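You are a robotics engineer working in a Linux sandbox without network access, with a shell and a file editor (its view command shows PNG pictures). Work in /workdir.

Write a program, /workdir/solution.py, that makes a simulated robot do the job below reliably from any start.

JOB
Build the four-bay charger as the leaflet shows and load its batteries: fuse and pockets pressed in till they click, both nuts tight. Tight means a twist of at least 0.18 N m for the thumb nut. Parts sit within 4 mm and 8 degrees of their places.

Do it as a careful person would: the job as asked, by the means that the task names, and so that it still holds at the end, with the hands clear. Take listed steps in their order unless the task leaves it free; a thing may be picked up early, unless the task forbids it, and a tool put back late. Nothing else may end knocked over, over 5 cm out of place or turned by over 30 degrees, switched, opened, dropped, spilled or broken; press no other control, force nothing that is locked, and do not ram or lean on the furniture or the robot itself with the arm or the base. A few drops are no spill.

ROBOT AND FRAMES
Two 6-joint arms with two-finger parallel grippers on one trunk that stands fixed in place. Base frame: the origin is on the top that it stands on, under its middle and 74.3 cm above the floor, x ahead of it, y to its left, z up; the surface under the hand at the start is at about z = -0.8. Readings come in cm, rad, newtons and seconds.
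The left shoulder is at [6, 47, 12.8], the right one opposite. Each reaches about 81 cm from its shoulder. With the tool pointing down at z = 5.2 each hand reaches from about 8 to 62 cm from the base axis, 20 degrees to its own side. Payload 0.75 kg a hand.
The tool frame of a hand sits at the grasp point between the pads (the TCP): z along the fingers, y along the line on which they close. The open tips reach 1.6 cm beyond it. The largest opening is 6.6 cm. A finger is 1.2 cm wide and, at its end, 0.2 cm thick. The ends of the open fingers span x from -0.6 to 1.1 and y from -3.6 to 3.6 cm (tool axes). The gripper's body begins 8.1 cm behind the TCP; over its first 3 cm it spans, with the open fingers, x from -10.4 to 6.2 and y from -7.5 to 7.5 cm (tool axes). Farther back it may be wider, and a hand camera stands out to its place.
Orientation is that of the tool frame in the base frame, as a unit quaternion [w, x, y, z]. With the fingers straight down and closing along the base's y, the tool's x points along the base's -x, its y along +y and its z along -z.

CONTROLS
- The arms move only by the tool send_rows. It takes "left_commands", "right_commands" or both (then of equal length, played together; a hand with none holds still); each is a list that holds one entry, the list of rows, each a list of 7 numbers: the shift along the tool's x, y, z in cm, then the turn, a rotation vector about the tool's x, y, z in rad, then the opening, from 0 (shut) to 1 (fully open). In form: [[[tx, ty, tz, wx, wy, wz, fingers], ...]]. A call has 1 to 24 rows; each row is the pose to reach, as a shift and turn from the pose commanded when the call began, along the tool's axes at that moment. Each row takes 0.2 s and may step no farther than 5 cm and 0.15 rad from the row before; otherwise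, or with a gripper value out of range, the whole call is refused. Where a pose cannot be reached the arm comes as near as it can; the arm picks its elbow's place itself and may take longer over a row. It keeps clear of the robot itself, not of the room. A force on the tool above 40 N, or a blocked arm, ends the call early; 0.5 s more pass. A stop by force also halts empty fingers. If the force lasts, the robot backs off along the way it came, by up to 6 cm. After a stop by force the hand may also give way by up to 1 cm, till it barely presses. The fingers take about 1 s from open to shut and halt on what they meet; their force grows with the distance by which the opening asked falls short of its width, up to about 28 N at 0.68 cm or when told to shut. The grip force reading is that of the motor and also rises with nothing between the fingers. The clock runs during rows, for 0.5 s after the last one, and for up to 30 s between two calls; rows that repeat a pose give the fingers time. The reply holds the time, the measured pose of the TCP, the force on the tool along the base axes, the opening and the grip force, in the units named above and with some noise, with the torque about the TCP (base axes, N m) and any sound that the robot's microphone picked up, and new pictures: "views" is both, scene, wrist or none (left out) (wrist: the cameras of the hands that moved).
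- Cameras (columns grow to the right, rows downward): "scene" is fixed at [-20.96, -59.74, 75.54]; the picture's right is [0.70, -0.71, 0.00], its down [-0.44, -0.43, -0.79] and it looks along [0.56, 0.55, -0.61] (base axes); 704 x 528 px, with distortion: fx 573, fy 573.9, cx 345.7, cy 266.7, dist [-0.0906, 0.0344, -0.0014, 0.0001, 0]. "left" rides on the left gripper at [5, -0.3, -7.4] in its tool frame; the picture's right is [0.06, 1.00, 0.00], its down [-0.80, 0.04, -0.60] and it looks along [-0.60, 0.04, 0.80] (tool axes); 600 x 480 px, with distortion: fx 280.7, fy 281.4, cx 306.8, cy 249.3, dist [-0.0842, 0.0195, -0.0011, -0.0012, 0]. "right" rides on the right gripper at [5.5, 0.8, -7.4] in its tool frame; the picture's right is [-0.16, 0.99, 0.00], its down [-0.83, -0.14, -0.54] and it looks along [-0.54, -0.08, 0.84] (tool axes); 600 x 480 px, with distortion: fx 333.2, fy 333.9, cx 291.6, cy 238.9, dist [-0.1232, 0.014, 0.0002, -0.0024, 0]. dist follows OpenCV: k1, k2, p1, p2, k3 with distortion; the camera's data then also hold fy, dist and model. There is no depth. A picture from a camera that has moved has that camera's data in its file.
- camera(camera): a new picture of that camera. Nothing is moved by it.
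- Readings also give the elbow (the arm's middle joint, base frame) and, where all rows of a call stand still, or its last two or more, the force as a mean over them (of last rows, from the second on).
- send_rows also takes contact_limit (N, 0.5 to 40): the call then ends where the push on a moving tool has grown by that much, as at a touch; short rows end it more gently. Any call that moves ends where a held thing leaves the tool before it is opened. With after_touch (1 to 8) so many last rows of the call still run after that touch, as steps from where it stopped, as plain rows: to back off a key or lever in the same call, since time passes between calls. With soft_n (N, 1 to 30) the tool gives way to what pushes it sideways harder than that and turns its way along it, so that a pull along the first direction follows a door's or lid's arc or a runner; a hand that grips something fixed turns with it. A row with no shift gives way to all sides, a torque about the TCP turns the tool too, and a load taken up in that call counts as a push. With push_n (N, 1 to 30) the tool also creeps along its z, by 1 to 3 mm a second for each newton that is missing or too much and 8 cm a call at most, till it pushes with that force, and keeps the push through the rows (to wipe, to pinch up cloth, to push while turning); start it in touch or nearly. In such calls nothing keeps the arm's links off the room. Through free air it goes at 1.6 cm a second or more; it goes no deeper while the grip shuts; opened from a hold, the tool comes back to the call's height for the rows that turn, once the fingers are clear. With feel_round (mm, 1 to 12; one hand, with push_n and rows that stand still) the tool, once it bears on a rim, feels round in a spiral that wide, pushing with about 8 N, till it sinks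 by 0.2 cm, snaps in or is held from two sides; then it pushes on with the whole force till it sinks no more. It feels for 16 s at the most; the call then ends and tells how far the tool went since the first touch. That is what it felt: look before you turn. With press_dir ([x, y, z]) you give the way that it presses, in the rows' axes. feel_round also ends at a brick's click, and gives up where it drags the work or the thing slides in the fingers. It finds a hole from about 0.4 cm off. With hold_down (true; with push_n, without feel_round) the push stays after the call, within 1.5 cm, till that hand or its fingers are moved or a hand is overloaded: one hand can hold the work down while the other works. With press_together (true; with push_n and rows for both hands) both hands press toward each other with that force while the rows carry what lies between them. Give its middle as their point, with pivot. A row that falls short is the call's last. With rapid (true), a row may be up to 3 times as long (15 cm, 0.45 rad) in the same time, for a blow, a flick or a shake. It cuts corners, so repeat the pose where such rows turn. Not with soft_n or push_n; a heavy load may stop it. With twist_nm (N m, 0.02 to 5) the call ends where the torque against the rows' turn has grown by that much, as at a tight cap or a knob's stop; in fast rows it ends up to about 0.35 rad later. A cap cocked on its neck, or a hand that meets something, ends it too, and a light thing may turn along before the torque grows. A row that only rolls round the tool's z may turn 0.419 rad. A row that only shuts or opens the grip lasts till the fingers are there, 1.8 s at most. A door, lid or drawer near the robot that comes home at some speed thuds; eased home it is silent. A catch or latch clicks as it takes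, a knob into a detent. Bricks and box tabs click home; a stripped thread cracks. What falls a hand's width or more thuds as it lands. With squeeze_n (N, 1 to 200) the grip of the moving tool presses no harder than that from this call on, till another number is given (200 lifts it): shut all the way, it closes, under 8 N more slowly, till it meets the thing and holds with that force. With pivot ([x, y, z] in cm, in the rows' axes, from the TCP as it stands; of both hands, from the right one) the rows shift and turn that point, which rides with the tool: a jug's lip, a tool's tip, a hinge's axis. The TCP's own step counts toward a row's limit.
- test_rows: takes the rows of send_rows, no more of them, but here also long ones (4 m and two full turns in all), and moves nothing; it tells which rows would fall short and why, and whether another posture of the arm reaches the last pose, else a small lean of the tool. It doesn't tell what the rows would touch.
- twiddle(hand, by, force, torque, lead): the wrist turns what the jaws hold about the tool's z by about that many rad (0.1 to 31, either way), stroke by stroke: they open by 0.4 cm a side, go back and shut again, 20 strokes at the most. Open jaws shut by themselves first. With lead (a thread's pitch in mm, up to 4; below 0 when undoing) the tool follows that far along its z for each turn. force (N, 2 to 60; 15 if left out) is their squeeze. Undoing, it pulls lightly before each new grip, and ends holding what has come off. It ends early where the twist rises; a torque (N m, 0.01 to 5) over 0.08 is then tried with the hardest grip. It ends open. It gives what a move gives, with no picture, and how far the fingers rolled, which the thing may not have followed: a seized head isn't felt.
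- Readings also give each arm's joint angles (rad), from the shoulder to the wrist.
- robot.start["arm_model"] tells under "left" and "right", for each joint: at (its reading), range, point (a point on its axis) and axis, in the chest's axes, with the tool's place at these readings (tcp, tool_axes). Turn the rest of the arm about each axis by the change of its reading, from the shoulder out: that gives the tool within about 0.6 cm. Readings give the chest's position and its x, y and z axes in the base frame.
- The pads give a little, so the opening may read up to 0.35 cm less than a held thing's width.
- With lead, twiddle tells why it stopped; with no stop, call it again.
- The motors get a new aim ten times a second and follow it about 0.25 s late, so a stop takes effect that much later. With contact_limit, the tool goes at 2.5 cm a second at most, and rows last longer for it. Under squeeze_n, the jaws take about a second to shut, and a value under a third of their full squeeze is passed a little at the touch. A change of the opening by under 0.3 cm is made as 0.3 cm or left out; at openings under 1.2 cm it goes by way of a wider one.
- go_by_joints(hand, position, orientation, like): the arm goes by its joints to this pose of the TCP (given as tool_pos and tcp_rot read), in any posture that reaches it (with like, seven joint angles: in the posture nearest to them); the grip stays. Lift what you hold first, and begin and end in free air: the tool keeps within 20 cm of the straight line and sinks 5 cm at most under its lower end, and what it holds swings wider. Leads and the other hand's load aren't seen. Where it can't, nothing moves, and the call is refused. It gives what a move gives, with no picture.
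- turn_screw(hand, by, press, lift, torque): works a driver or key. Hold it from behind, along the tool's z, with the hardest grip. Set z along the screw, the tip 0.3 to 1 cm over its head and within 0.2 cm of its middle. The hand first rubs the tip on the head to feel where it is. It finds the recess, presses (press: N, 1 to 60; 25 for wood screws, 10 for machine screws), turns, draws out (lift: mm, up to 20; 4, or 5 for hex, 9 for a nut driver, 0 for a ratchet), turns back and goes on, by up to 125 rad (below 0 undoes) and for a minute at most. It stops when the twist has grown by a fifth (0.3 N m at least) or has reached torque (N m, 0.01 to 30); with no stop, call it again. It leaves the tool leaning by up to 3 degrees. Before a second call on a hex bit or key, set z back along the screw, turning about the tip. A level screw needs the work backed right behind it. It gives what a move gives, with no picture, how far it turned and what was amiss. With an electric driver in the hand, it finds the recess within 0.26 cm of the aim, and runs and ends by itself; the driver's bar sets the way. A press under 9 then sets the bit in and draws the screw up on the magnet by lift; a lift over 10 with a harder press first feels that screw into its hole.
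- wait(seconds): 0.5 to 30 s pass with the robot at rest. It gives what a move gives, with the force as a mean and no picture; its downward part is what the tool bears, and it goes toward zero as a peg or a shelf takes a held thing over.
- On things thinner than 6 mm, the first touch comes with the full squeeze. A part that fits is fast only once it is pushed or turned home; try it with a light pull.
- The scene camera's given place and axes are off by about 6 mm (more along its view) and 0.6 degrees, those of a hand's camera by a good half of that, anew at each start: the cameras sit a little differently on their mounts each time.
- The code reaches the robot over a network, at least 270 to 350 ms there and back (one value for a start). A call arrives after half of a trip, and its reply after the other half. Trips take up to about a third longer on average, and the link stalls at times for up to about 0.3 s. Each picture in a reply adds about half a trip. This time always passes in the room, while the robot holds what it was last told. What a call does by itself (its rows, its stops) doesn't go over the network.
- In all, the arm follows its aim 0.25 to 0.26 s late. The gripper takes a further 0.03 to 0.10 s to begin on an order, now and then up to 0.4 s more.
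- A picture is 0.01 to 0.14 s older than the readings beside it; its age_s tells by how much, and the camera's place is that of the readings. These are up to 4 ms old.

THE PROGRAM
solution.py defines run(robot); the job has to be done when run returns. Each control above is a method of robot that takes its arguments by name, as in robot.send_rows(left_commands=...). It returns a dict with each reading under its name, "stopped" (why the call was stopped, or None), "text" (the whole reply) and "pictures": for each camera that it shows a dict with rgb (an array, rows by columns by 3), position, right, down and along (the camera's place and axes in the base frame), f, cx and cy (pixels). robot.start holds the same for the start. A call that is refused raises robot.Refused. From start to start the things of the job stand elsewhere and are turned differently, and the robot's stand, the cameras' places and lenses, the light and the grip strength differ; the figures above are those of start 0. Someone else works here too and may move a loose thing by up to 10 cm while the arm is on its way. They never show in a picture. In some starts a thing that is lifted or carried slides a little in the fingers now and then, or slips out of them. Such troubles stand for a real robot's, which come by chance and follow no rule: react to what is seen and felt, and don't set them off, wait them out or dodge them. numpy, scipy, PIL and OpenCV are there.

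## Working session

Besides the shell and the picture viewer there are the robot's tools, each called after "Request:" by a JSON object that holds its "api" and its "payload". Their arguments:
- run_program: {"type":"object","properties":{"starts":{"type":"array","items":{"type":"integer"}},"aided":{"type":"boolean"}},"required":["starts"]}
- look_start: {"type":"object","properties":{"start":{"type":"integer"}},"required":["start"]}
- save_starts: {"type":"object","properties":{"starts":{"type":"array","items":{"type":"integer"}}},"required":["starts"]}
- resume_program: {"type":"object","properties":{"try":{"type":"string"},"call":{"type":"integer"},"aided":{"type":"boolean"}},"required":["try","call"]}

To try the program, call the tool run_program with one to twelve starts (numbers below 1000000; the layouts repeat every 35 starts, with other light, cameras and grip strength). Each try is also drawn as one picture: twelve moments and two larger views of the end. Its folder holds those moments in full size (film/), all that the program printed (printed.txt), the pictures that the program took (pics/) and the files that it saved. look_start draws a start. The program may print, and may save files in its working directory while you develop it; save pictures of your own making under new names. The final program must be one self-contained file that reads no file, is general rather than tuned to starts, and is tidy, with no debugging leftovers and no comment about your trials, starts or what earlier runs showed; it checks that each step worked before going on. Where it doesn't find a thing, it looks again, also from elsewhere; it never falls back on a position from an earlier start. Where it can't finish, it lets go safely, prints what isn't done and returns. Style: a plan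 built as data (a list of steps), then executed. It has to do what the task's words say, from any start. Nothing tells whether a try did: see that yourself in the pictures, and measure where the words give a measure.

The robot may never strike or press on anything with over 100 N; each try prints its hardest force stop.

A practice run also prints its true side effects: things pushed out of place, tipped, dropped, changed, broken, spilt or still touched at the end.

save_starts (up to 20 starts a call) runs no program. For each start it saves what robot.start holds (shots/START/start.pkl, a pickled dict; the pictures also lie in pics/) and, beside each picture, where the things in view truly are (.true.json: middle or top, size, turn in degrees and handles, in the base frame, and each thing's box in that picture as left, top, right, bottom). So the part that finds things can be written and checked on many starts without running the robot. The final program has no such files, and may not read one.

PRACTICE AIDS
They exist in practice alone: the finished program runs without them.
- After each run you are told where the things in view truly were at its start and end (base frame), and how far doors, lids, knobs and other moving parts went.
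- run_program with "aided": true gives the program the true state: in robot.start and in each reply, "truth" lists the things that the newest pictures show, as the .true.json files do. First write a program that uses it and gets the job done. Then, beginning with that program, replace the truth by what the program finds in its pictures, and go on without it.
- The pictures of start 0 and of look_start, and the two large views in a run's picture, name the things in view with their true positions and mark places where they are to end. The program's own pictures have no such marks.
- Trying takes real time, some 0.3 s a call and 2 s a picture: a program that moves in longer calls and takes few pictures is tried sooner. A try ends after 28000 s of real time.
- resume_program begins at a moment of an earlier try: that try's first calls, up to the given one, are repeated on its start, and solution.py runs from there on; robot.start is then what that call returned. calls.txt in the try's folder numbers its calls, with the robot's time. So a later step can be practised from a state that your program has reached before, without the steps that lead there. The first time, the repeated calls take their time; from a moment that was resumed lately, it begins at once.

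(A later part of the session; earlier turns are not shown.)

```bash
cd /workdir && cat src/c_vision.py src/d_chain.py
```

```text
# --------------------------------------------------------------------------
# Fitting a model to a picture
# --------------------------------------------------------------------------

@dataclass
class Body:
    """A model at a pose and a size."""
    model: Model
    pose: np.ndarray
    size: float = 1.0

    def seen_from(self, viewpoint):
        return Body(self.model, inverse(viewpoint) @ self.pose, self.size)

    def changed(self, step):
        return Body(self.model, self.pose @ nudge(step), self.size + step[6])

    def points(self, local):
        return carry(self.pose, np.asarray(local) * self.size)

    @property
    def middle(self):
        return self.points(self.model.middle)

    @property
    def radius(self):
        return self.model.radius * self.size


def tones(colours):
    """Lightness and two hues of colours given as multiples of the table's."""
    red, green, blue = np.moveaxis(colours, -1, 0)
    light = (red + green + blue) / 3
    return np.stack([1.6 * (light - 1) / (light + 1), 2 * (red - green) / (light + 0.3),
                     (red + green - 2 * blue) / (light + 0.3)], -1).astype(np.float32)


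class Picture:
    """One camera picture with its lens."""

    def __init__(self, data):
        self.raw = np.ascontiguousarray(data["rgb"], np.uint8)
        self.focal = np.array([data["f"], data.get("fy", data["f"])], float)
        self.centre = np.array([data["cx"], data["cy"]], float)
        self.lens = np.array(data.get("dist", np.zeros(5)), float)
        self.extent = np.array(self.raw.shape[1::-1])
        left, _, right = np.linalg.svd(np.array([data["right"], data["down"], data["along"]], float).T)
        self.read_pose = pose(data["position"], left @ right)
        self.up, self.white = self.read_pose[2, :3], np.array(TABLE, float)

    def project(self, points):
        depth = np.maximum(points[..., 2], 1e-3)
        x, y = points[..., 0] / depth, points[..., 1] / depth
        k1, k2, p1, p2, k3 = self.lens
        r2 = np.minimum(x * x + y * y, 3.0)
        radial = 1 + r2 * (k1 + r2 * (k2 + r2 * k3)) + 2 * (p1 * np.clip(y, -2, 2) + p2 * np.clip(x, -2, 2))
        return np.stack([x * radial + p2 * r2, y * radial + p1 * r2], -1) * self.focal + self.centre

    def slopes(self, points):
        """How the points' pixels move with the points: n x 2 x 3."""
        moved = self.project(points[:, None] + 1e-3 * np.eye(3)) - self.project(points)[:, None]
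        return moved.transpose(0, 2, 1) * 1e3

    def rays(self, pixels):
        pixels = np.asarray(pixels, float)
        rays = np.concatenate([(pixels - self.centre) / self.focal, np.ones_like(pixels[..., :1])], -1)
        for _ in range(12):
            rays[..., :2] += (pixels - self.project(rays)) / self.focal
        return unit(rays)

    def holds(self, pixels, margin=3):
        return ((pixels >= margin) & (pixels <= self.extent - 1 - margin)).all(-1)

    def colours(self, pixels, blur=0.7):
        flat = np.asarray(pixels, np.float32).reshape(-1, 2)
        grid = np.resize(flat, (len(flat) // 256 + 1, 256, 2))
        found = cv2.remap(smoothed(self, blur), grid, None, cv2.INTER_LINEAR, borderMode=cv2.BORDER_REPLICATE)
        return found.reshape(-1, 3)[:len(flat)].reshape(*np.shape(pixels)[:-1], 3)

    def tones(self, pixels, blur=0.7):
        return tones(self.colours(pixels, blur) / self.white)


def smoothed(picture, blur):
    return cv2.GaussianBlur(picture.raw.astype(np.float32), (0, 0), blur)


def cast(bodies, rays, up=Z):
    """Distance, colour, normal and body number of what unit rays from the origin meet first."""
    far, owner = np.full(len(rays), 1e3), np.full(len(rays), -1)
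    colour, normal = np.tile(np.array(TABLE, float), (len(rays), 1)), np.zeros((len(rays), 3))
    for number, body in enumerate(bodies):
        middle, axes = body.middle, body.pose[:3, :3]
        beyond = middle @ middle - body.radius ** 2
        near = np.flatnonzero(rays @ middle > math.sqrt(beyond)) if beyond > 0 else np.arange(len(rays))
        if len(near):
            ray, hit_far, hit_colour, hit_normal = body.model.cast(
                -body.pose[:3, 3] @ axes / body.size, rays[near] @ axes)
            first = hit_far * body.size < far[near[ray]]
            ray = near[ray[first]]
            far[ray], normal[ray], owner[ray] = hit_far[first] * body.size, hit_normal[first] @ axes.T, number
            colour[ray] = hit_colour[first] * (0.68 + 0.32 * np.maximum(normal[ray] @ up, 0))[:, None]
    return far, colour, normal, owner


def contrast(first, second):
    """The step from one colour to another, much the same in any light."""
    return (second - first) / ((first + second).mean(-1, keepdims=True) / 2 + 25) / math.sqrt(3)


def motions(body, points, slopes):
    """How the pixels of points on a body move with its shift, turn and size: n x 2 x 7."""
    local, shift = (points - body.pose[:3, 3]) @ body.pose[:3, :3], slopes @ body.pose[:3, :3]
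    return np.concatenate([shift, np.cross(local[:, None], shift), shift @ local[:, :, None] / body.size], 2)


class Surface:
    """Points on those faces of a body that a picture should show, with their tones."""

    def __init__(self, picture, body, others, most=900):
        pixels = picture.project(body.points(body.model.corners))
        pixels = np.random.default_rng(0).uniform(pixels.min(0), pixels.max(0), (900, 2))
        rays = picture.rays(pixels)
        far, colours, _, owner = cast([body], rays, picture.up)
        shown = np.flatnonzero((owner == 0) & picture.holds(pixels) & (cast(others, rays)[0] > far))
        self.picture, self.share, shown = picture, len(shown) / max((owner == 0).sum(), 1), shown[:most]
        self.pixel, self.wanted, points = pixels[shown], tones(colours[shown] / TABLE), rays[shown] * far[shown, None]
        self.motion = motions(body, points, picture.slopes(points))

    def match(self, changes=np.zeros(7), blur=0.7):
        """How well (0 to 1) the picture has these tones, for one change of the body or for many."""
        found = self.picture.tones(self.pixel + np.einsum("nij,...j->...ni", self.motion, changes), blur)
        hue, miss = norm(self.wanted[:, 1:]), self.wanted - found
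        misses = (miss[..., 0] / 0.45) ** 2 + (norm(miss[..., 1:]) / (0.12 + 0.45 * hue)) ** 2
        return np.exp(-0.5 * misses) @ (0.2 + hue) / ((0.2 + hue).sum() + 1e-9)


class Outline:
    """Points on those edges of a body that a picture should show."""

    def __init__(self, picture, body, others, most=500):
        model, axes = body.model, body.pose[:3, :3]
        eye = -body.pose[:3, 3] @ axes / body.size
        facing = model.edge_sides[..., :3] @ eye + model.edge_sides[..., 3] > 0
        edges = np.flatnonzero(np.where(model.sharp, facing.any(1), facing.sum(1) == 1))
        ends = body.points(model.corners[model.edge_ends[edges]])
        lengths = norm(unit(ends[:, 0]) - unit(ends[:, 1])) * picture.focal[0]
        marks = np.arange(0.5, lengths.sum(), max(1.5, lengths.sum() / (12 * most)))
        which = np.searchsorted(np.cumsum(lengths), marks)
        share = (np.cumsum(lengths)[which] - marks) / lengths[which]
        course = ends[which, 1] - ends[which, 0]
        self.edge, self.share, self.course = edges[which], share, unit(course)
        self.point = ends[which, 0] + share[:, None] * course
        self.pixel = picture.project(self.point)
        shown = np.flatnonzero(picture.holds(self.pixel) & (self.point[:, 2] > 1))
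        self.keep(shown[::len(shown) // (2 * most) + 1])
        self.slope = picture.slopes(self.point)
        along = unit(np.einsum("nij,nj->ni", self.slope, self.course))
        self.across = along[:, ::-1] * (1, -1)
        self.judge(body, others, picture.up)
        self.motion = motions(body, self.point, self.slope)
        self.pull = np.einsum("ni,nij->nj", self.across, self.motion)

    def __len__(self):
        return len(self.point)

    def keep(self, chosen):
        for name, values in vars(self).items():
            setattr(self, name, values[chosen])

    def judge(self, body, others, up):
        """Drops hidden points and seams, and notes the colour step to expect at the rest."""
        aside = np.zeros_like(self.point)
        aside[:, :2] = np.linalg.solve(self.slope[:, :, :2], self.across[:, :, None])[..., 0]
        probes = self.point + np.array([-2.5, -0.1, 0.1, 2.5])[:, None, None] * aside
        far, colour, normal, owner = (found.reshape(4, len(self), *found.shape[1:])
                                      for found in cast([body, *others], unit(probes).reshape(-1, 3), up))
        distance = norm(self.point)
        step = contrast(colour[1], colour[2])
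        self.clear = norm(step) > 0.45
        self.step = np.where(self.clear[:, None], unit(step), unit(np.ones(3)))
        self.usual = np.where(self.clear, 0.25 * np.minimum(norm(step), 1), 0.08)
        shown = (far[1:3].min(0) > distance - 0.12) & (owner[1:3] == 0).any(0)
        shown &= ~((owner > 0) & (far < distance - 1.0)).any(0)
        folded = ((normal[1] * normal[2]).sum(1) < 0.7) | (np.abs(far[1] - far[2]) > 0.3)
        beside = np.stack([contrast(colour[0], colour[1]), contrast(colour[2], colour[3])])
        rival = np.where(self.clear, (beside * self.step).sum(2), norm(beside)).max(0) > 0.4
        self.keep(shown & ~rival & (self.clear | folded | (norm(step) > 0.2)))

    def strength(self, steps):
        """How much colour steps (points x any x 3) look like the expected edges, from 0 to 1."""
        size = np.einsum("nmk,nk->nm", steps, self.step.astype(steps.dtype))
        size = np.where(self.clear[:, None], np.maximum(size, 0), size) ** 2
        return size / (size + self.usual[:, None] ** 2)

    @property
    def worth(self):
        return np.where(self.clear, 1.0, 0.4)

    def peaks(self, picture, reach):
        """Offsets and strengths of the picture's edges along each point's normal."""
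        offsets = np.arange(-reach - 1.5, reach + 1.6, 0.5)
        line = picture.colours(self.pixel[:, None] + offsets[:, None] * self.across[:, None])
        rise = np.abs(np.einsum("nmk,nk->nm", line[:, 4:] - line[:, :-4], self.step))
        before, here, after = rise[:, :-2], rise[:, 1:-1], rise[:, 2:]
        top = (here > before) & (here >= after)
        fine = 0.25 * (after - before) / np.maximum(2 * here - before - after, 1e-6)
        strength = self.strength(contrast(line[:, :-6], line[:, 6:]))
        return offsets[3:-3] + np.where(top, fine, 0), np.where(top, strength, 0)


@dataclass
class Fit:
    """A fitted body, what the picture tells of its pose and size, and how well it matches."""
    body: Body
    information: np.ndarray
    gradient: np.ndarray
    match: float
    points: int
    strain: float

    def told(self, guess, slack):
        """Information and gradient at the guess, if the fit itself may be off by `slack`."""
        change = np.append(between(guess.pose, self.body.pose), self.body.size - guess.size)
        weaken = np.linalg.inv(np.eye(7) + self.information @ slack)
        return weaken @ self.information, weaken @ (self.gradient + self.information @ change)


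def square_root(covariance):
    values, vectors = np.linalg.eigh(covariance)
    return vectors * np.sqrt(np.maximum(values, 1e-12))


def distinct(changes, scores, scale, count):
    """The best changes that lie apart by more than 1, once multiplied by `scale`."""
    changes, chosen = changes[np.argsort(-scores)], []
    while len(changes) and len(chosen) < count:
        chosen.append(changes[0])
        changes = changes[norm((changes - changes[0]) @ scale) > 1]
    return np.array(chosen)


def search(picture, outline, surface, root):
    """Looks over the whole uncertainty for changes that lay the outline on the picture's edges, the best first."""
    motion = outline.motion @ root
    values, vectors = np.linalg.eigh((outline.pull @ root).T @ (outline.pull @ root) / len(outline))
    reach = np.sqrt(np.maximum(values, 1e-9))
    widest = min(2.0 ** round(math.log2(max(reach[-1] / 3, 1))), 4.0)
    random = np.random.default_rng(0)
    count = int(np.clip(25 * np.prod(np.maximum(1.6 * reach / widest, 1)), 100, 2500))
    tries = (random.normal(size=(count, 7)) * random.uniform(0.3, 1.5, (count, 1)) * (reach > 0.4 * widest)) @ vectors.T
    for blur in [blur for blur in (4.0, 2.0, 2.0, 1.0, 1.0) if blur <= widest]:
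        pixels = (outline.pixel[:, None] + (motion @ tries.T).transpose(0, 2, 1)).astype(np.float32)
        aside = (1.2 * blur * outline.across[:, None]).astype(np.float32)
        steps = contrast(picture.colours(pixels - aside, blur), picture.colours(pixels + aside, blur))
        scores = outline.worth @ outline.strength(steps / 2) / outline.worth.sum() - 0.004 * norm(tries) ** 2
        scores += COLW * surface.match(tries @ root.T, blur)
        best = distinct(tries, scores, vectors * reach / (1 + 0.5 * blur), 10)
        scatter = np.where(reach > 0.2 * blur, np.minimum(0.6 * blur / reach, 0.6), 0)
        tries = np.repeat(best, 30, 0)
        tries = np.concatenate([best, tries + (random.normal(size=tries.shape) * scatter) @ vectors.T])
    return best


def refine(picture, guess, root, change, others, most):
    """Draws the outline of the changed guess onto the nearest edges."""
    for widths in ((2.5, 2.5, 1.8, 1.8, 1.2), (1.5, 1.2, 1.0, 1.0), (1.0, 0.8, 0.8)):
        start, outline = change, Outline(picture, guess.changed(root @ change), others, most)
        if len(outline) < 8:
            return Fit(guess, np.zeros((7, 7)), np.zeros(7), 0.0, 0, 0.0)
        offsets, strengths = outline.peaks(picture, 2 * widths[0] + 1)
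        pull, rows = outline.pull @ root, np.arange(len(outline))
        trust = outline.worth / (0.35 + 0.1 * np.bincount(outline.edge)[outline.edge])
        for width in widths:
            support = strengths * np.exp(-0.5 * ((offsets - (pull @ (change - start))[:, None]) / width) ** 2)
            best = support.argmax(1)
            offset, weight = offsets[rows, best], support[rows, best] * trust / width ** 2
            change = start + np.linalg.solve((pull.T * weight) @ pull + np.eye(7), pull.T @ (weight * offset) - start)
    miss = offset - pull @ (change - start)
    match = outline.worth @ (strengths[rows, best] * np.exp(-0.5 * (miss / 1.2) ** 2)) / outline.worth.sum()
    return Fit(guess.changed(root @ change), (outline.pull.T * weight) @ outline.pull,
               outline.pull.T @ (weight * miss), float(match), len(outline), float(norm(change)))


def fit(picture, guess, covariance, others=(), most=500, rivals=0):
    """Fits a body (in the camera's frame) to the picture, given the uncertainty of its pose and size."""
    root, starts = square_root(covariance), [np.zeros(7)]
    outline = Outline(picture, guess, others, 150)
    if len(outline) >= 8 and np.mean(norm(outline.pull @ root)) > 1.2:
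        found = search(picture, outline, Surface(picture, guess, others, 80), root)
        starts = [found[0], *starts, *found[1:]][:1 + rivals]
    return max((refine(picture, guess, root, start, others, most) for start in starts),
               key=lambda result: result.match - 0.006 * result.strain ** 2)


COLW=0.6
# --------------------------------------------------------------------------
# Arm kinematics
# --------------------------------------------------------------------------

def spins(axis, angles):
    """Rotation matrices about a coordinate axis, one for each angle."""
    first, second = (axis + 1) % 3, (axis + 2) % 3
    matrices = np.zeros((*np.shape(angles), 3, 3))
    matrices[..., axis, axis] = 1
    matrices[..., first, first] = matrices[..., second, second] = np.cos(angles)
    matrices[..., second, first] = np.sin(angles)
    matrices[..., first, second] = -np.sin(angles)
    return matrices


class Chain:
    """One arm: waist, shoulder, elbow, forearm roll, wrist bend and wrist roll.  Works on batches."""

    MOVING = [0, 1, 3, 4, 5, 6]

    def __init__(self, description, chest):
        points, axes, at, limits = (np.array(description[key])[self.MOVING]
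                                    for key in ("point", "axis", "at", "range"))
        upper, fore, hand = points[2] - points[1], points[4] - points[2], description["tcp"] - points[4]
        self.shoulder = points[1] + chest
        self.upper, self.fore, self.hand = norm(upper), norm(fore), norm(hand)
        self.signs = np.sign([axes[0] @ Z, 1, 1, axes[3] @ fore, 1, axes[5] @ hand])
        self.crook = math.atan2(np.cross(Z, upper) @ axes[1], upper[2]) - at[1]
        self.low, self.high = limits[:, 0] + 0.03, limits[:, 1] - 0.03
        self.low[2], self.low[4] = self.crook + 0.2, 0.25

    def links(self, q):
        """Elbow, wrist, axes of the forearm, axes after its roll, and the tool's pose."""
        waist = spins(2, q[..., 0])
        elbow = self.shoulder + self.upper * (waist @ spins(1, q[..., 1] + self.crook))[..., 2]
        fore = waist @ spins(1, q[..., 1] + q[..., 2])
        wrist = elbow + self.fore * fore[..., 2]
        rolled = fore @ spins(2, q[..., 3])
        tool = np.zeros((*q.shape[:-1], 4, 4))
        tool[..., :3, :3] = rolled @ spins(1, q[..., 4]) @ spins(2, q[..., 5])
        tool[..., :3, 3], tool[..., 3, 3] = wrist + self.hand * tool[..., :3, 2], 1
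        return elbow, wrist, fore, rolled, tool

    def tool(self, q):
        return self.links(q)[-1]

    def solve(self, tool):
        """Joint angles for tool poses; out of reach, the arm is stretched."""
        wrist = tool[..., :3, 3] - self.hand * tool[..., :3, 2] - self.shoulder
        bend = np.arccos(np.clip((norm(wrist) ** 2 - self.upper ** 2 - self.fore ** 2)
                                 / (2 * self.upper * self.fore), -1, 1))
        waist = np.arctan2(wrist[..., 1], wrist[..., 0])
        lean = (np.arctan2(norm(wrist[..., :2]), wrist[..., 2])
                - np.arctan2(self.fore * np.sin(bend), self.upper + self.fore * np.cos(bend)))
        rest = np.swapaxes(spins(2, waist) @ spins(1, lean + bend), -1, -2) @ tool[..., :3, :3]
        return np.stack([waist, lean - self.crook, bend + self.crook,
                         np.arctan2(rest[..., 1, 2], rest[..., 0, 2]), np.arccos(np.clip(rest[..., 2, 2], -1, 1)),
                         np.arctan2(rest[..., 2, 1], -rest[..., 2, 0])], -1)

    def room(self, q):
        """How far the joints are from their limits."""
        return np.minimum(q - self.low, self.high - q).min(-1)

    def axes(self, q):
        """A point on each joint's axis, the axes, and the tool's pose."""
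        elbow, wrist, fore, rolled, tool = self.links(q)
        return (np.array([self.shoulder, self.shoulder, elbow, wrist, wrist, wrist]),
                np.array([Z, fore[:, 1], fore[:, 1], fore[:, 2], rolled[:, 1], tool[:3, 2]]), tool)

    def jacobian(self, q):
        """The tool's shift and turn, in its own axes, for a turn of each joint."""
        points, axes, tool = self.axes(q)
        return np.hstack([np.cross(axes, tool[:3, 3] - points) @ tool[:3, :3], axes @ tool[:3, :3]]).T

    def torques(self, q, load):
        """Rough torques (N m) of the arm's weight and a load (kg) about the joints."""
        points, axes, tool = self.axes(q)
        masses = np.array([0.0, 0.8, 0.3, 0.4, 0.7, load])
        middles = np.array([points[0], 0.3 * points[1] + 0.7 * points[2], 0.65 * points[2] + 0.35 * points[3],
                            0.15 * points[2] + 0.85 * points[3], carry(tool, -9.5 * Z), tool[:3, 3]])
        levers = (np.cross(Z, middles[None] - points[:, None]) * axes[:, None]).sum(2)
        return np.triu(levers) @ masses * 0.0981
```

```bash
cd /workdir && cat src/e_belief.py src/f_clutter.py src/h_views.py
```

```text
# --------------------------------------------------------------------------
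# What is known of the arms and the parts: one Kalman filter over a tree of frames
# --------------------------------------------------------------------------

def adjoint(matrix):
    """Takes a small shift and turn from a frame's own axes to those of its parent."""
    out = np.zeros((6, 6))
    out[:3, :3] = out[3:, 3:] = matrix[:3, :3]
    out[:3, 3:] = np.cross(matrix[:3, 3], matrix[:3, :3].T).T
    return out


def spread(shift, turn):
    """A covariance from the deviations of a shift (cm) and a turn (degrees)."""
    return np.diag(np.concatenate([np.ones(3) * shift, np.ones(3) * turn * DEG]) ** 2)


class Unknown:
    """A few numbers or a pose that the filter estimates."""

    def __init__(self, value, index):
        self.value, self.index = np.array(value, float), index

    def correct(self, step):
        self.value = self.value @ nudge(step) if self.value.ndim == 2 else self.value + step


class Belief:
    ROOM = 260

    def __init__(self):
        self.covariance = np.zeros((self.ROOM, self.ROOM))
        self.unknowns = []
        self.sizing = self.add([1.0], [[0.05 ** 2]])
        self.table = Frame(self, None, pose((0, 0, -1.0)), spread((0, 0, 0.7), (0.05, 0.05, 0)))

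    @property
    def size(self):
        return float(self.sizing.value[0])

    def add(self, value, covariance):
        start = self.unknowns[-1].index.stop if self.unknowns else 0
        self.unknowns.append(Unknown(value, slice(start, start + len(covariance))))
        self.forget(self.unknowns[-1], covariance)
        return self.unknowns[-1]

    def forget(self, unknown, covariance, kept=0.0):
        """Scales what is known of an unknown by `kept`, and adds fresh uncertainty."""
        self.covariance[unknown.index] *= kept
        self.covariance[:, unknown.index] *= kept
        self.covariance[unknown.index, unknown.index] += covariance

    def learn(self, jacobian, information, gradient):
        """Takes in a measurement given in information form."""
        cross = self.covariance @ jacobian.T
        gain = cross @ np.linalg.inv(np.eye(len(gradient)) + information @ jacobian @ cross)
        self.covariance -= gain @ information @ cross.T
        self.covariance = (self.covariance + self.covariance.T) / 2
        step = gain @ gradient
        for unknown in self.unknowns:
            unknown.correct(step[unknown.index])

    def relation(self, viewpoint, frame):
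        """A frame's pose in another, and how it depends on the unknowns."""
        (first, first_jacobian), (second, second_jacobian) = viewpoint.locate(), frame.locate()
        relative = inverse(first) @ second
        return relative, second_jacobian - adjoint(inverse(relative)) @ first_jacobian


class Frame:
    """A frame at an uncertain pose in its parent."""

    def __init__(self, belief, parent, local, covariance):
        self.belief, self.parent = belief, parent
        self.local = belief.add(local, covariance)

    @property
    def pose(self):
        return self.local.value if self.parent is None else self.parent.pose @ self.local.value

    def locate(self):
        above, jacobian = self.parent.locate() if self.parent else (np.eye(4), np.zeros((6, Belief.ROOM)))
        jacobian = adjoint(inverse(self.local.value)) @ jacobian
        jacobian[:, self.local.index] += np.eye(6)
        return above @ self.local.value, jacobian

    def attach(self, parent):
        """From now on the frame moves with another parent."""
        relative, jacobian = self.belief.relation(parent, self)
        covariance, index = self.belief.covariance, self.local.index
        rows = jacobian @ covariance
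        covariance[index], covariance[:, index] = rows, rows.T
        covariance[index, index] = rows @ jacobian.T
        self.parent, self.local.value = parent, relative

    def relabel(self, turn):
        """Gives the frame other axes, for a thing that looks the same turned."""
        mapping, covariance, index = adjoint(inverse(turn)), self.belief.covariance, self.local.index
        covariance[index] = mapping @ covariance[index]
        covariance[:, index] = covariance[:, index] @ mapping.T
        self.local.value = self.local.value @ turn

    def loosen(self, covariance, about=None, kept=1.0):
        """Adds uncertainty, given in the frame `about` (by default level axes at the frame's place)."""
        about = pose(self.pose[:3, 3]) if about is None else about
        mapping = adjoint(inverse(self.pose) @ about)
        self.belief.forget(self.local, mapping @ covariance @ mapping.T, kept)

    def put(self, parent, where, covariance):
        """Starts afresh from a pose in the base frame."""
        self.parent, self.local.value = parent, inverse(parent.pose) @ where
        self.loosen(covariance, kept=0.0)


class Joints:
    """The frame at the end of an arm's joints, whose readings are off and whose links sag."""

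    OFFSETS = np.diag((np.array([1.5, 1.0, 1.5, 3.5, 1.5, 3.0]) * DEG) ** 2)
    SAGS = np.diag((np.array([0.0, 0.04, 0.3, 0.5, 0.7, 0.0]) * DEG) ** 2)

    def __init__(self, belief, chain):
        self.chain, self.read, self.load = chain, np.zeros(6), 0.0
        self.offset = belief.add(np.zeros(6), self.OFFSETS)
        self.sag = belief.add(np.array([0.0, 0.01, 0.2, 0.3, 0.2, 0.0]) * DEG, self.SAGS)
        self.torques = np.zeros(6)

    def set(self, read, load):
        self.read, self.load, self.torques = read, load, self.chain.torques(read, load)

    def true_for(self, read, load):
        return read + self.offset.value + self.sag.value * self.chain.torques(read, load)

    @property
    def true(self):
        return self.read + self.offset.value + self.sag.value * self.torques

    def reading_for(self, true):
        return true - self.offset.value - self.sag.value * self.chain.torques(true - self.offset.value, self.load)

    @property
    def pose(self):
        return self.chain.tool(self.true)

    def locate(self):
        jacobian, columns = np.zeros((6, Belief.ROOM)), self.chain.jacobian(self.true)
        jacobian[:, self.offset.index], jacobian[:, self.sag.index] = columns, columns * self.torques
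        return self.pose, jacobian


# --------------------------------------------------------------------------
# Keeping clear of things
# --------------------------------------------------------------------------

def boxes_at(where, middles, halves, rounding=0.0):
    """Rows of (middle, half sides, rounding, axes) for boxes given in the frame `where`."""
    count = len(middles)
    return np.hstack([carry(where, middles), np.broadcast_to(halves, (count, 3)),
                      np.broadcast_to(rounding, count)[:, None], np.tile(where[:3, :3].ravel(), (count, 1))])


def upright_boxes(where, bulk):
    x, y, length, width, bottom, top = np.array(bulk, float).reshape(-1, 6).T
    return boxes_at(where, np.stack([x, y, (bottom + top) / 2], 1), np.stack([length, width, top - bottom], 1) / 2)


def ball_boxes(balls):
    return boxes_at(np.eye(4), balls[:, :3], 0.0, balls[:, 3])


def placed_balls(where, balls):
    """Balls given in a frame, for one pose of that frame or for many."""
    middles = balls[:, :3] @ np.swapaxes(where[..., :3, :3], -1, -2) + where[..., None, :3, 3]
    return np.concatenate([middles, np.broadcast_to(balls[:, 3:], (*middles.shape[:-1], 1))], -1)


def ball_gaps(first, second):
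    """The least distance between two sets of balls."""
    one, other = first[..., :3], second[..., :3]
    squares = ((one ** 2).sum(-1)[..., :, None] + (other ** 2).sum(-1)[..., None, :]
               - 2 * one @ np.swapaxes(other, -1, -2))
    return (np.sqrt(np.abs(squares)) - first[..., :, None, 3] - second[..., None, :, 3]).min((-1, -2))


class Terrain:
    """Things of unknown shape, as heights over a grid of 1 cm."""

    CELLS = np.stack(np.meshgrid(np.arange(-6.0, 73), np.arange(-80.0, 76), indexing="ij"), -1)

    def __init__(self, heights, floor):
        self.origin = np.append(self.CELLS[0, 0], floor + 0.5)
        self.distances = ndimage.distance_transform_edt(np.arange(45) >= heights[..., None]).astype(np.float32)

    def gaps(self, balls):
        places = (balls[:, :3] - self.origin).T
        return ndimage.map_coordinates(self.distances, places, order=1, mode="nearest") - balls[:, 3]


class Clutter:
    """Rounded boxes and terrain over a level floor."""

    FAR = 3.0

    def __init__(self, boxes, floor=-99.0, terrain=None):
        self.boxes, self.floor, self.terrain = np.concatenate(boxes).astype(np.float32), floor, terrain
        self.axes = self.boxes[:, 7:].reshape(-1, 3, 3)
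        reach = (np.abs(self.axes) @ self.boxes[:, 3:6, None])[..., 0] + self.boxes[:, 6:7] + self.FAR
        self.lows, self.highs = self.boxes[:, :3] - reach, self.boxes[:, :3] + reach

    def gaps(self, balls):
        """Each ball's distance from the nearest surface, up to FAR."""
        flat = balls.reshape(-1, 4).astype(np.float32)
        gaps = np.minimum(flat[:, 2] - flat[:, 3] - self.floor, self.FAR).astype(np.float32)
        if self.terrain:
            gaps = np.minimum(gaps, self.terrain.gaps(flat))
        for first in range(0, len(flat), 20000):
            points, radii = flat[first:first + 20000, :3], flat[first:first + 20000, 3:]
            near = np.ones((len(points), len(self.boxes)), bool)
            for axis in range(3):
                near &= points[:, axis, None] + radii > self.lows[:, axis]
                near &= points[:, axis, None] - radii < self.highs[:, axis]
            ball, which = np.nonzero(near)
            boxes = self.boxes[which, :7]
            beyond = np.abs(np.einsum("ni,nij->nj", points[ball] - boxes[:, :3], self.axes[which])) - boxes[:, 3:6]
            distance = norm(np.maximum(beyond, 0)) + np.minimum(beyond.max(1), 0)
            np.minimum.at(gaps, first + ball, distance - boxes[:, 6] - radii[ball, 0])
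        return gaps.reshape(balls.shape[:-1])


# --------------------------------------------------------------------------
# Choosing where to look from
# --------------------------------------------------------------------------

def frames_along(directions, rolls):
    """Rotation matrices whose z axes are the given directions."""
    across = unit(np.cross(Y + 1e-6, directions))
    return np.stack([across, np.cross(directions, across), directions], -1) @ spins(2, rolls)


class Window:
    """The part of a hand camera's picture that its fingers leave free."""

    CELL = 6

    def __init__(self, arm, blockers):
        self.lens = arm.lens
        columns, rows = np.meshgrid(*(np.arange(self.CELL / 2, side, self.CELL) for side in self.lens.extent))
        self.rays = self.lens.rays(np.stack([columns, rows], -1))
        free = cast(blockers, self.rays.reshape(-1, 3))[3].reshape(rows.shape) < 0
        self.room = ndimage.distance_transform_edt(np.pad(free, 1))[1:-1, 1:-1].astype(np.float32) * self.CELL

    def margins(self, points):
        """How many pixels inside the free part the points (in the camera's frame) appear."""
        pixels = self.lens.project(points)
        cells = np.clip(pixels // self.CELL, 0, np.array(self.room.shape[::-1]) - 1).astype(int)
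        shown = self.lens.holds(pixels) & (points[..., 2] > 0.5 * norm(points))
        return self.room[cells[..., 1], cells[..., 0]] * shown


def viewpoints(arm, window, targets, distances, slant, clutter, count=1500):
    """Random joint angles, clear of the clutter, at which the camera has one of the targets in view."""
    random = arm.rig.random
    rays = random.choice(window.rays[window.room > 0.5 * window.room.max()], count)
    tilt, bearing = slant * np.sqrt(random.random(count)), random.uniform(0, 2 * math.pi, count)
    away = np.stack([np.sin(tilt) * np.cos(bearing), np.sin(tilt) * np.sin(bearing), np.cos(tilt)], 1)
    cameras = np.tile(np.eye(4), (count, 1, 1))
    cameras[:, :3, :3] = (frames_along(-away, random.uniform(0, 2 * math.pi, count))
                          @ np.swapaxes(frames_along(rays, np.zeros(count)), 1, 2))
    cameras[:, :3, 3] = random.choice(targets, count) + away * random.uniform(*distances, (count, 1))
    angles = arm.chain.solve(cameras @ inverse(arm.camera.local.value))
    angles = angles[(arm.chain.room(angles) > 0.15) & (np.abs(angles[:, 3]) < 1.5)]
    return angles[arm.gaps(angles, clutter) > 2.5]


def in_cameras(arm, angles, points):
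    """The camera's places at the joint angles, and the points in its frames there."""
    cameras = arm.chain.tool(angles) @ arm.camera.local.value
    return cameras[:, :3, 3], (points - cameras[:, None, :3, 3]) @ cameras[:, :3, :3]


def shortest_round(start, stops):
    """The stops in an order that keeps the way short."""
    way = [start, *stops]
    for _ in range(3):
        for first, last in itertools.combinations(range(1, len(way)), 2):
            other = way[:first] + way[first:last + 1][::-1] + way[last + 1:]
            way = min(way, other, key=lambda order: stride(np.array(order[:-1]), np.array(order[1:])).sum())
    return way[1:]


def covering_views(arm, window, points, distances, clutter, count):
    """Joint angles from which the points are seen from near by and from several sides."""
    angles = viewpoints(arm, window, points, distances, 40 * DEG, clutter, 2500)
    eyes, seen = in_cameras(arm, angles, points)
    sides = unit(eyes[:, None] - points)
    worth = (window.margins(seen) > 20) * np.minimum(distances[0] * 1.2 / norm(seen), 1) ** 2 * sides[..., 2] ** 2
    novelty, covered, chosen = np.ones_like(worth), np.zeros(len(points)), []
    for _ in range(min(count, len(angles))):
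        best = np.argmax((worth * novelty) @ 0.4 ** covered)
        covered += worth[best] * novelty[best]
        novelty = np.where(worth[best] > 0.3, np.minimum(novelty, norm(sides - sides[best]) / 0.5), novelty)
        chosen.append(angles[best])
    return shortest_round(arm.joints.true, chosen)
```

```bash
cd /workdir && cat src/g_arm.py
```

```text
# --------------------------------------------------------------------------
# Moving an arm
# --------------------------------------------------------------------------

class Trouble(Exception):
    """Something did not go as planned."""


LEVERS = np.array([50, 50, 35, 22, 22, 12])


def stride(first, second):
    """About how far (cm) the hand goes between two sets of joint angles."""
    return norm((second - first) * LEVERS)


@dataclass(eq=False)
class View:
    """A hand camera's picture and how its arm stood."""
    picture: Picture
    arm: "Arm"
    angles: np.ndarray
    width: float
    load: float

    def __post_init__(self):
        self.picture.white = table_colour(self) if self.pose[2, 3] > 20 and not self.load else self.arm.white
        self.arm.white = 0.8 * self.arm.white + 0.2 * self.picture.white

    def window(self):
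        return Window(self.arm, self.fingers)

    @property
    def pose(self):
        joints = self.arm.joints
        return joints.chain.tool(joints.true_for(self.angles, self.load)) @ self.arm.camera.local.value

    @property
    def fingers(self):
        return self.arm.fingers_seen(self.width)


class Arm:
    GIVE = np.array([0.0, 2.8, 2.6, 9.0, 6.0, 0.0]) * 1e-3    # rad by which a motor yields to 1 N m
    LEAD = np.array([2.4, 3.0, 7.3, 2.5, 3.3, 3.0]) * 1e-3    # rad by which an aim must lead to beat friction
    DRAG = np.array([0.0, 1.6, 0.0, 0.0, 0.0, 0.0]) * 1e-3    # and how much more for each N m borne
    SHAKE = np.array([8, 0, 20, 12, 12, 12]) * 1e-3           # rad of a shake that frees all joints but the shoulder
    WOBBLE = spread(0.04, 0.08)                               # what the model of the arm leaves unexplained
    BERTH = 2.0                                               # cm kept from everything on the way

    def __init__(self, rig, side):
        start, belief = rig.robot.start, rig.belief
        self.rig, self.side = rig, side
        self.chain = Chain(start["arm_model"][side], np.array(start["chest position"]))
        self.joints = Joints(belief, self.chain)
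        self.tool = Frame(belief, self.joints, np.eye(4), self.WOBBLE)
        self.held = None
        self.read(start)
        self.lens = Picture(start["pictures"][side])
        self.white = self.lens.white
        self.mount = inverse(self.chain.tool(self.joints.read)) @ self.lens.read_pose
        self.camera = Frame(belief, self.tool, self.mount, spread((0.35, 0.35, 0.7), 0.4))
        self.opening, self.trim = self.width, np.zeros(6)
        self.guess_aim()

    # ---- readings

    def stand(self, angles, load):
        moved = stride(angles, self.joints.read)
        if moved > 0:
            kept = 0.8 * math.exp(-moved / 15)
            self.tool.local.value = nudge(kept * between(np.eye(4), self.tool.local.value))
            self.rig.belief.forget(self.tool.local, (1 - kept ** 2) * self.WOBBLE, kept)
        self.joints.set(angles, load)

    def read(self, reply):
        self.stand(np.array(reply[f"{self.side}_joint angles"])[Chain.MOVING] * self.chain.signs,
                   self.held.kind.mass if self.held else 0.0)
        self.width = reply[f"{self.side}_grip_width"]
        self.force = np.array(reply[f"{self.side}_ft_force"])

    def guess_aim(self):
        """After a call that stopped or steered by itself, the motors' aim is only known roughly."""
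        self.aim, self.lead, self.aim_known = self.aim_for(self.joints.true), np.zeros(6), False

    def aim_for(self, true):
        """The joint angles to ask for, so that the arm comes to rest at `true`."""
        return self.joints.reading_for(true) - self.GIVE * self.chain.torques(true, self.joints.load)

    @property
    def friction(self):
        return self.LEAD + self.DRAG * np.abs(self.joints.torques)

    def angles_for(self, tool):
        return self.chain.solve(tool @ inverse(self.tool.local.value))

    # ---- shape

    def fingers_seen(self, width):
        """The fingers, in the camera's frame."""
        return [Body(model, inverse(self.camera.local.value) @ pose(side * width / 2 * Y))
                for side, model in FINGERS.items()]

    def hand_balls(self, width):
        finger = FINGER_BALLS + (0, width / 2, 0, 0)
        return np.vstack([finger, finger * (1, -1, 1, 1), PALM_BALLS, [*carry(self.mount, -Z), 1.9]])

    def limb_balls(self, angles):
        """Balls along the upper arm (4), the forearm (7) and the wrist (2)."""
        elbow, wrist, _, _, tool = self.chain.links(angles)
        shoulder = np.broadcast_to(self.chain.shoulder, elbow.shape)
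        middles = np.concatenate([np.linspace(shoulder, elbow, 7, axis=-2)[..., 3:, :],
                                  np.linspace(elbow, wrist, 9, axis=-2)[..., 1:, :],
                                  (wrist + 4.5 * tool[..., :3, 2])[..., None, :]], -2)
        radii = np.array([5.0] * 4 + [3.0] * 3 + [3.8] * 6)[:, None]
        return np.concatenate([middles, np.broadcast_to(radii, (*middles.shape[:-1], 1))], -1)

    def load_balls(self):
        """Points on what the hand holds, in the tool's frame."""
        if not self.held:
            return np.zeros((0, 4))
        return np.pad(carry(self.held.frame.local.value, self.held.kind.shell * self.rig.belief.size), ((0, 0), (0, 1)))

    def balls(self):
        return np.vstack([placed_balls(self.tool.pose, self.hand_balls(self.width)), self.limb_balls(self.joints.true)])

    def gaps(self, angles, clutter, width=None, loaded=True):
        """For each set of joint angles, the arm's distance from the clutter and from itself."""
        hand = self.hand_balls(max(self.width, self.opening) if width is None else width)
        moved = placed_balls(self.chain.tool(angles), np.vstack([hand, self.load_balls()]) if loaded else hand)
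        limbs = self.limb_balls(angles)
        own = ball_gaps(moved[..., 2 * len(FINGER_BALLS):len(hand), :], limbs[..., :10, :])
        return np.minimum(clutter.gaps(np.concatenate([moved, limbs], -2)).min(-1), own)

    # ---- motion

    def call(self, control, **arguments):
        return self.rig.call(control, **arguments)

    def play(self, aims, **options):
        """Sends joint angles as rows; returns the last reply."""
        for first in range(0, len(aims), 24):
            some, origin = aims[first:first + 24], self.chain.tool(self.aim)
            fingers = float(np.clip(self.opening / FULL_OPENING, 0, 1))
            rows = [[*between(origin, tool).tolist(), fingers] for tool in self.chain.tool(np.array(some))]
            reply = self.call("send_rows", **{f"{self.side}_commands": [rows]}, **options)
            for aim in some:
                self.aim, self.lead = aim, np.clip(self.lead + aim - self.aim, -self.friction, self.friction)
            if reply["stopped"] or "push_n" in options:
                self.guess_aim()
                break
        return reply

    def rows_along(self, corners, pace):
        """Joint angles, one set for a row, from the present aim through the corners."""
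        aims = [self.aim]
        for corner in corners:
            tools = self.chain.tool(np.linspace(aims[-1], corner, 9))
            steps = 8 * np.array([between(first, second) for first, second in zip(tools, tools[1:])])
            count = int(max(norm(steps[:, :3]).max() / pace, norm(steps[:, 3:]).max() / 0.135)) + 1
            aims += list(np.linspace(aims[-1], corner, count + 1)[1:]) + [corner]
        return aims[1:-1]

    def renew_aim(self):
        """Tells the arm a whole pose again, so that its aim is known."""
        self.guess_aim()
        tool = self.chain.tool(self.aim)
        like = np.insert(self.aim * self.chain.signs, 2, 0.0)
        try:
            reply = self.call("go_by_joints", hand=self.side, position=tool[:3, 3].tolist(), like=like.tolist(),
                              orientation=np.roll(Rotation.from_matrix(tool[:3, :3]).as_quat(), 1).tolist())
            self.aim_known = not reply["stopped"]
        except self.rig.robot.Refused:
            pass

    def route(self, goal, clutter):
        """Corners of a clear way to the goal, from a roadmap whose edges are checked when needed."""
        ends, random = np.array([self.joints.true, goal]), self.rig.random
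        allowed = self.gaps(ends, clutter) - 0.15

        def clear(angles):
            needed = np.minimum(self.BERTH, (allowed + 0.08 * stride(angles[:, None], ends)).min(1))
            return self.gaps(angles, clutter) >= needed

        def passable(first, second):
            line = np.linspace(first, second, int(stride(first, second) / 1.5) + 3)
            return clear(line[1::4]).all() and clear(line).all()

        if passable(*ends):
            return [goal]
        for count, scatter in ((40, 1.0), (100, 6.0), (200, 14.0)):
            shares = np.clip(random.uniform(-0.4, 1.4, (count, 1)), 0, 1)
            tools = self.chain.tool(ends[0] + shares * (ends[1] - ends[0]))
            lifts = random.uniform(0.05, 1, (count, 1))
            tools[:, :3, 3] += lifts * (22 * Z + scatter * random.normal(size=(count, 3)))
            nodes = self.chain.solve(tools)
            nodes[::3, 3:] = (ends[0] + shares * (ends[1] - ends[0]))[::3, 3:]
            nodes[1::3, 3:5] += random.random((len(nodes[1::3]), 1)) * ((0, 1.3) - nodes[1::3, 3:5])
            nodes = np.clip(nodes, self.chain.low + 0.05, self.chain.high - 0.05)
            nodes = np.vstack([ends, nodes[clear(nodes)]])
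            lengths, checked = stride(nodes[:, None], nodes) + 3, set()
            for _ in range(150):
                before = dijkstra(lengths, indices=1, return_predecessors=True)[1]
                if before[0] < 0:
                    break
                way = [0]
                while way[-1] != 1:
                    way.append(before[way[-1]])
                for edge in zip(way, way[1:]):
                    if edge not in checked and not passable(*nodes[list(edge)]):
                        lengths[edge] = lengths[edge[::-1]] = 0
                        break
                    checked.add(edge)
                else:
                    return list(nodes[way[1:]])
        raise Trouble(f"the {self.side} arm finds no clear way")

    def travel(self, goal, clutter):
        """Goes round the clutter to the given joint angles."""
        self.trim = np.zeros(6)
        for corner in self.route(goal, clutter):
            if not self.aim_known and self.gaps(self.joints.true, clutter) > 1.5:
                self.renew_aim()
            rows = self.rows_along([self.aim_for(corner)], 2.5 if self.held else 3.5)
            eased = rows[:-1] + [0.3 * ([self.aim] + rows)[-2] + 0.7 * rows[-1], rows[-1]]
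            reply = self.play(eased)
            if reply["stopped"] or stride(self.joints.true, corner) > 5:
                self.guess_aim()
                raise Trouble(f"the {self.side} arm was held up on its way ({reply['stopped']})")

    def glide(self, tool, pace=1.0, **options):
        """Moves the tool straight to a pose, leading each joint by what its friction takes."""
        here = self.tool.pose
        step = between(here, tool)
        count = int(max(norm(step[:3]) / pace, norm(step[3:]) / 0.08)) + 1
        course = self.angles_for(np.array([here @ nudge(step * k / count) for k in range(count + 1)]))
        course = np.clip(np.unwrap(course, axis=0), self.chain.low - 0.02, self.chain.high + 0.02)
        lead, aims = self.lead, []
        for before, angles in zip(course, course[1:]):
            lead = np.where(np.abs(angles - course[0]) > 1e-3, np.sign(angles - before) * self.friction, lead)
            aims.append(self.aim_for(angles) + lead)
        return self.play(self.rows_along(aims[:1], 4.0) + aims[1:], **options)

    def shifts(self, angles, point):
        """How a point of the tool moves in the base frame with each joint: 3 x 6."""
        return self.chain.tool(angles)[:3, :3] @ (adjoint(pose(-point)) @ self.chain.jacobian(angles))[:3]

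    def poised(self, tool, point, height):
        """The joint angles from which the shoulder alone lowers the point by `height` and the tool into its pose."""
        angles = self.angles_for(tool)
        angles[1] += height / self.shifts(angles, point)[2, 1]
        return angles

    def astray(self, goal, point):
        """By how much (cm) the point would pass beside its goal if the shoulder alone went on."""
        shifts, miss = self.shifts(goal, point), goal - self.joints.true
        way = shifts @ miss
        twist = (self.chain.axes(goal)[1].T @ miss)[2]
        return math.hypot(norm(way - shifts[:, 1] * way[2] / shifts[2, 1]), 2 * twist)

    def settle(self, goal, point, tolerance):
        """Lets the joints swing out about the goal, where friction would hold them short of it."""
        for count in range(10):
            if self.astray(goal, point) < tolerance * (1 + 0.1 * count):
                break
            aim = self.aim_for(goal) + self.trim
            self.play([aim - share * self.SHAKE for share in (1, -0.8, 0.64, -0.5, 0.4, -0.3, 0.2, -0.1, 0)])
            self.trim += (goal - self.joints.true) * (self.SHAKE > 0) / (1.5 + 0.5 * count)

    def dip(self, point, depth):
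        """Lowers the point by the shoulder alone, so that the other joints keep their places."""
        start = self.aim.copy()
        start[1] += self.friction[1] - self.lead[1]
        end = start.copy()
        end[1] -= depth / self.shifts(self.joints.true, point)[2, 1]
        return self.play(list(np.linspace(start, end, int(depth / 0.25) + 2)))

    def push(self, force, **options):
        """Creeps straight down till the tool presses with that force, then relaxes."""
        reply = self.play([self.aim] * 6, push_n=force, press_dir=(-self.tool.pose[2, :3]).tolist(), **options)
        self.renew_aim()
        return reply

    def set_opening(self, opening, **options):
        self.opening = opening
        return self.play([self.aim] * 2, **options)

    def look(self):
        picture = Picture(self.call("camera", camera=self.side)["pictures"][self.side])
        return View(picture, self, self.joints.read, self.width, self.joints.load)


class Rig:
    """The robot's two arms and the filter that they share."""

    def __init__(self, robot):
        self.robot, self.belief, self.random = robot, Belief(), np.random.default_rng(0)
        self.arms, self.clicks = [Arm(self, side) for side in ("left", "right")], 0

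    def call(self, control, **arguments):
        reply = getattr(self.robot, control)(**arguments)
        self.clicks += "click" in reply.get("text", "")
        for arm in self.arms:
            if f"{arm.side}_joint angles" in reply:
                arm.read(reply)
        return reply

    def other(self, arm):
        return self.arms[arm is self.arms[0]]
```

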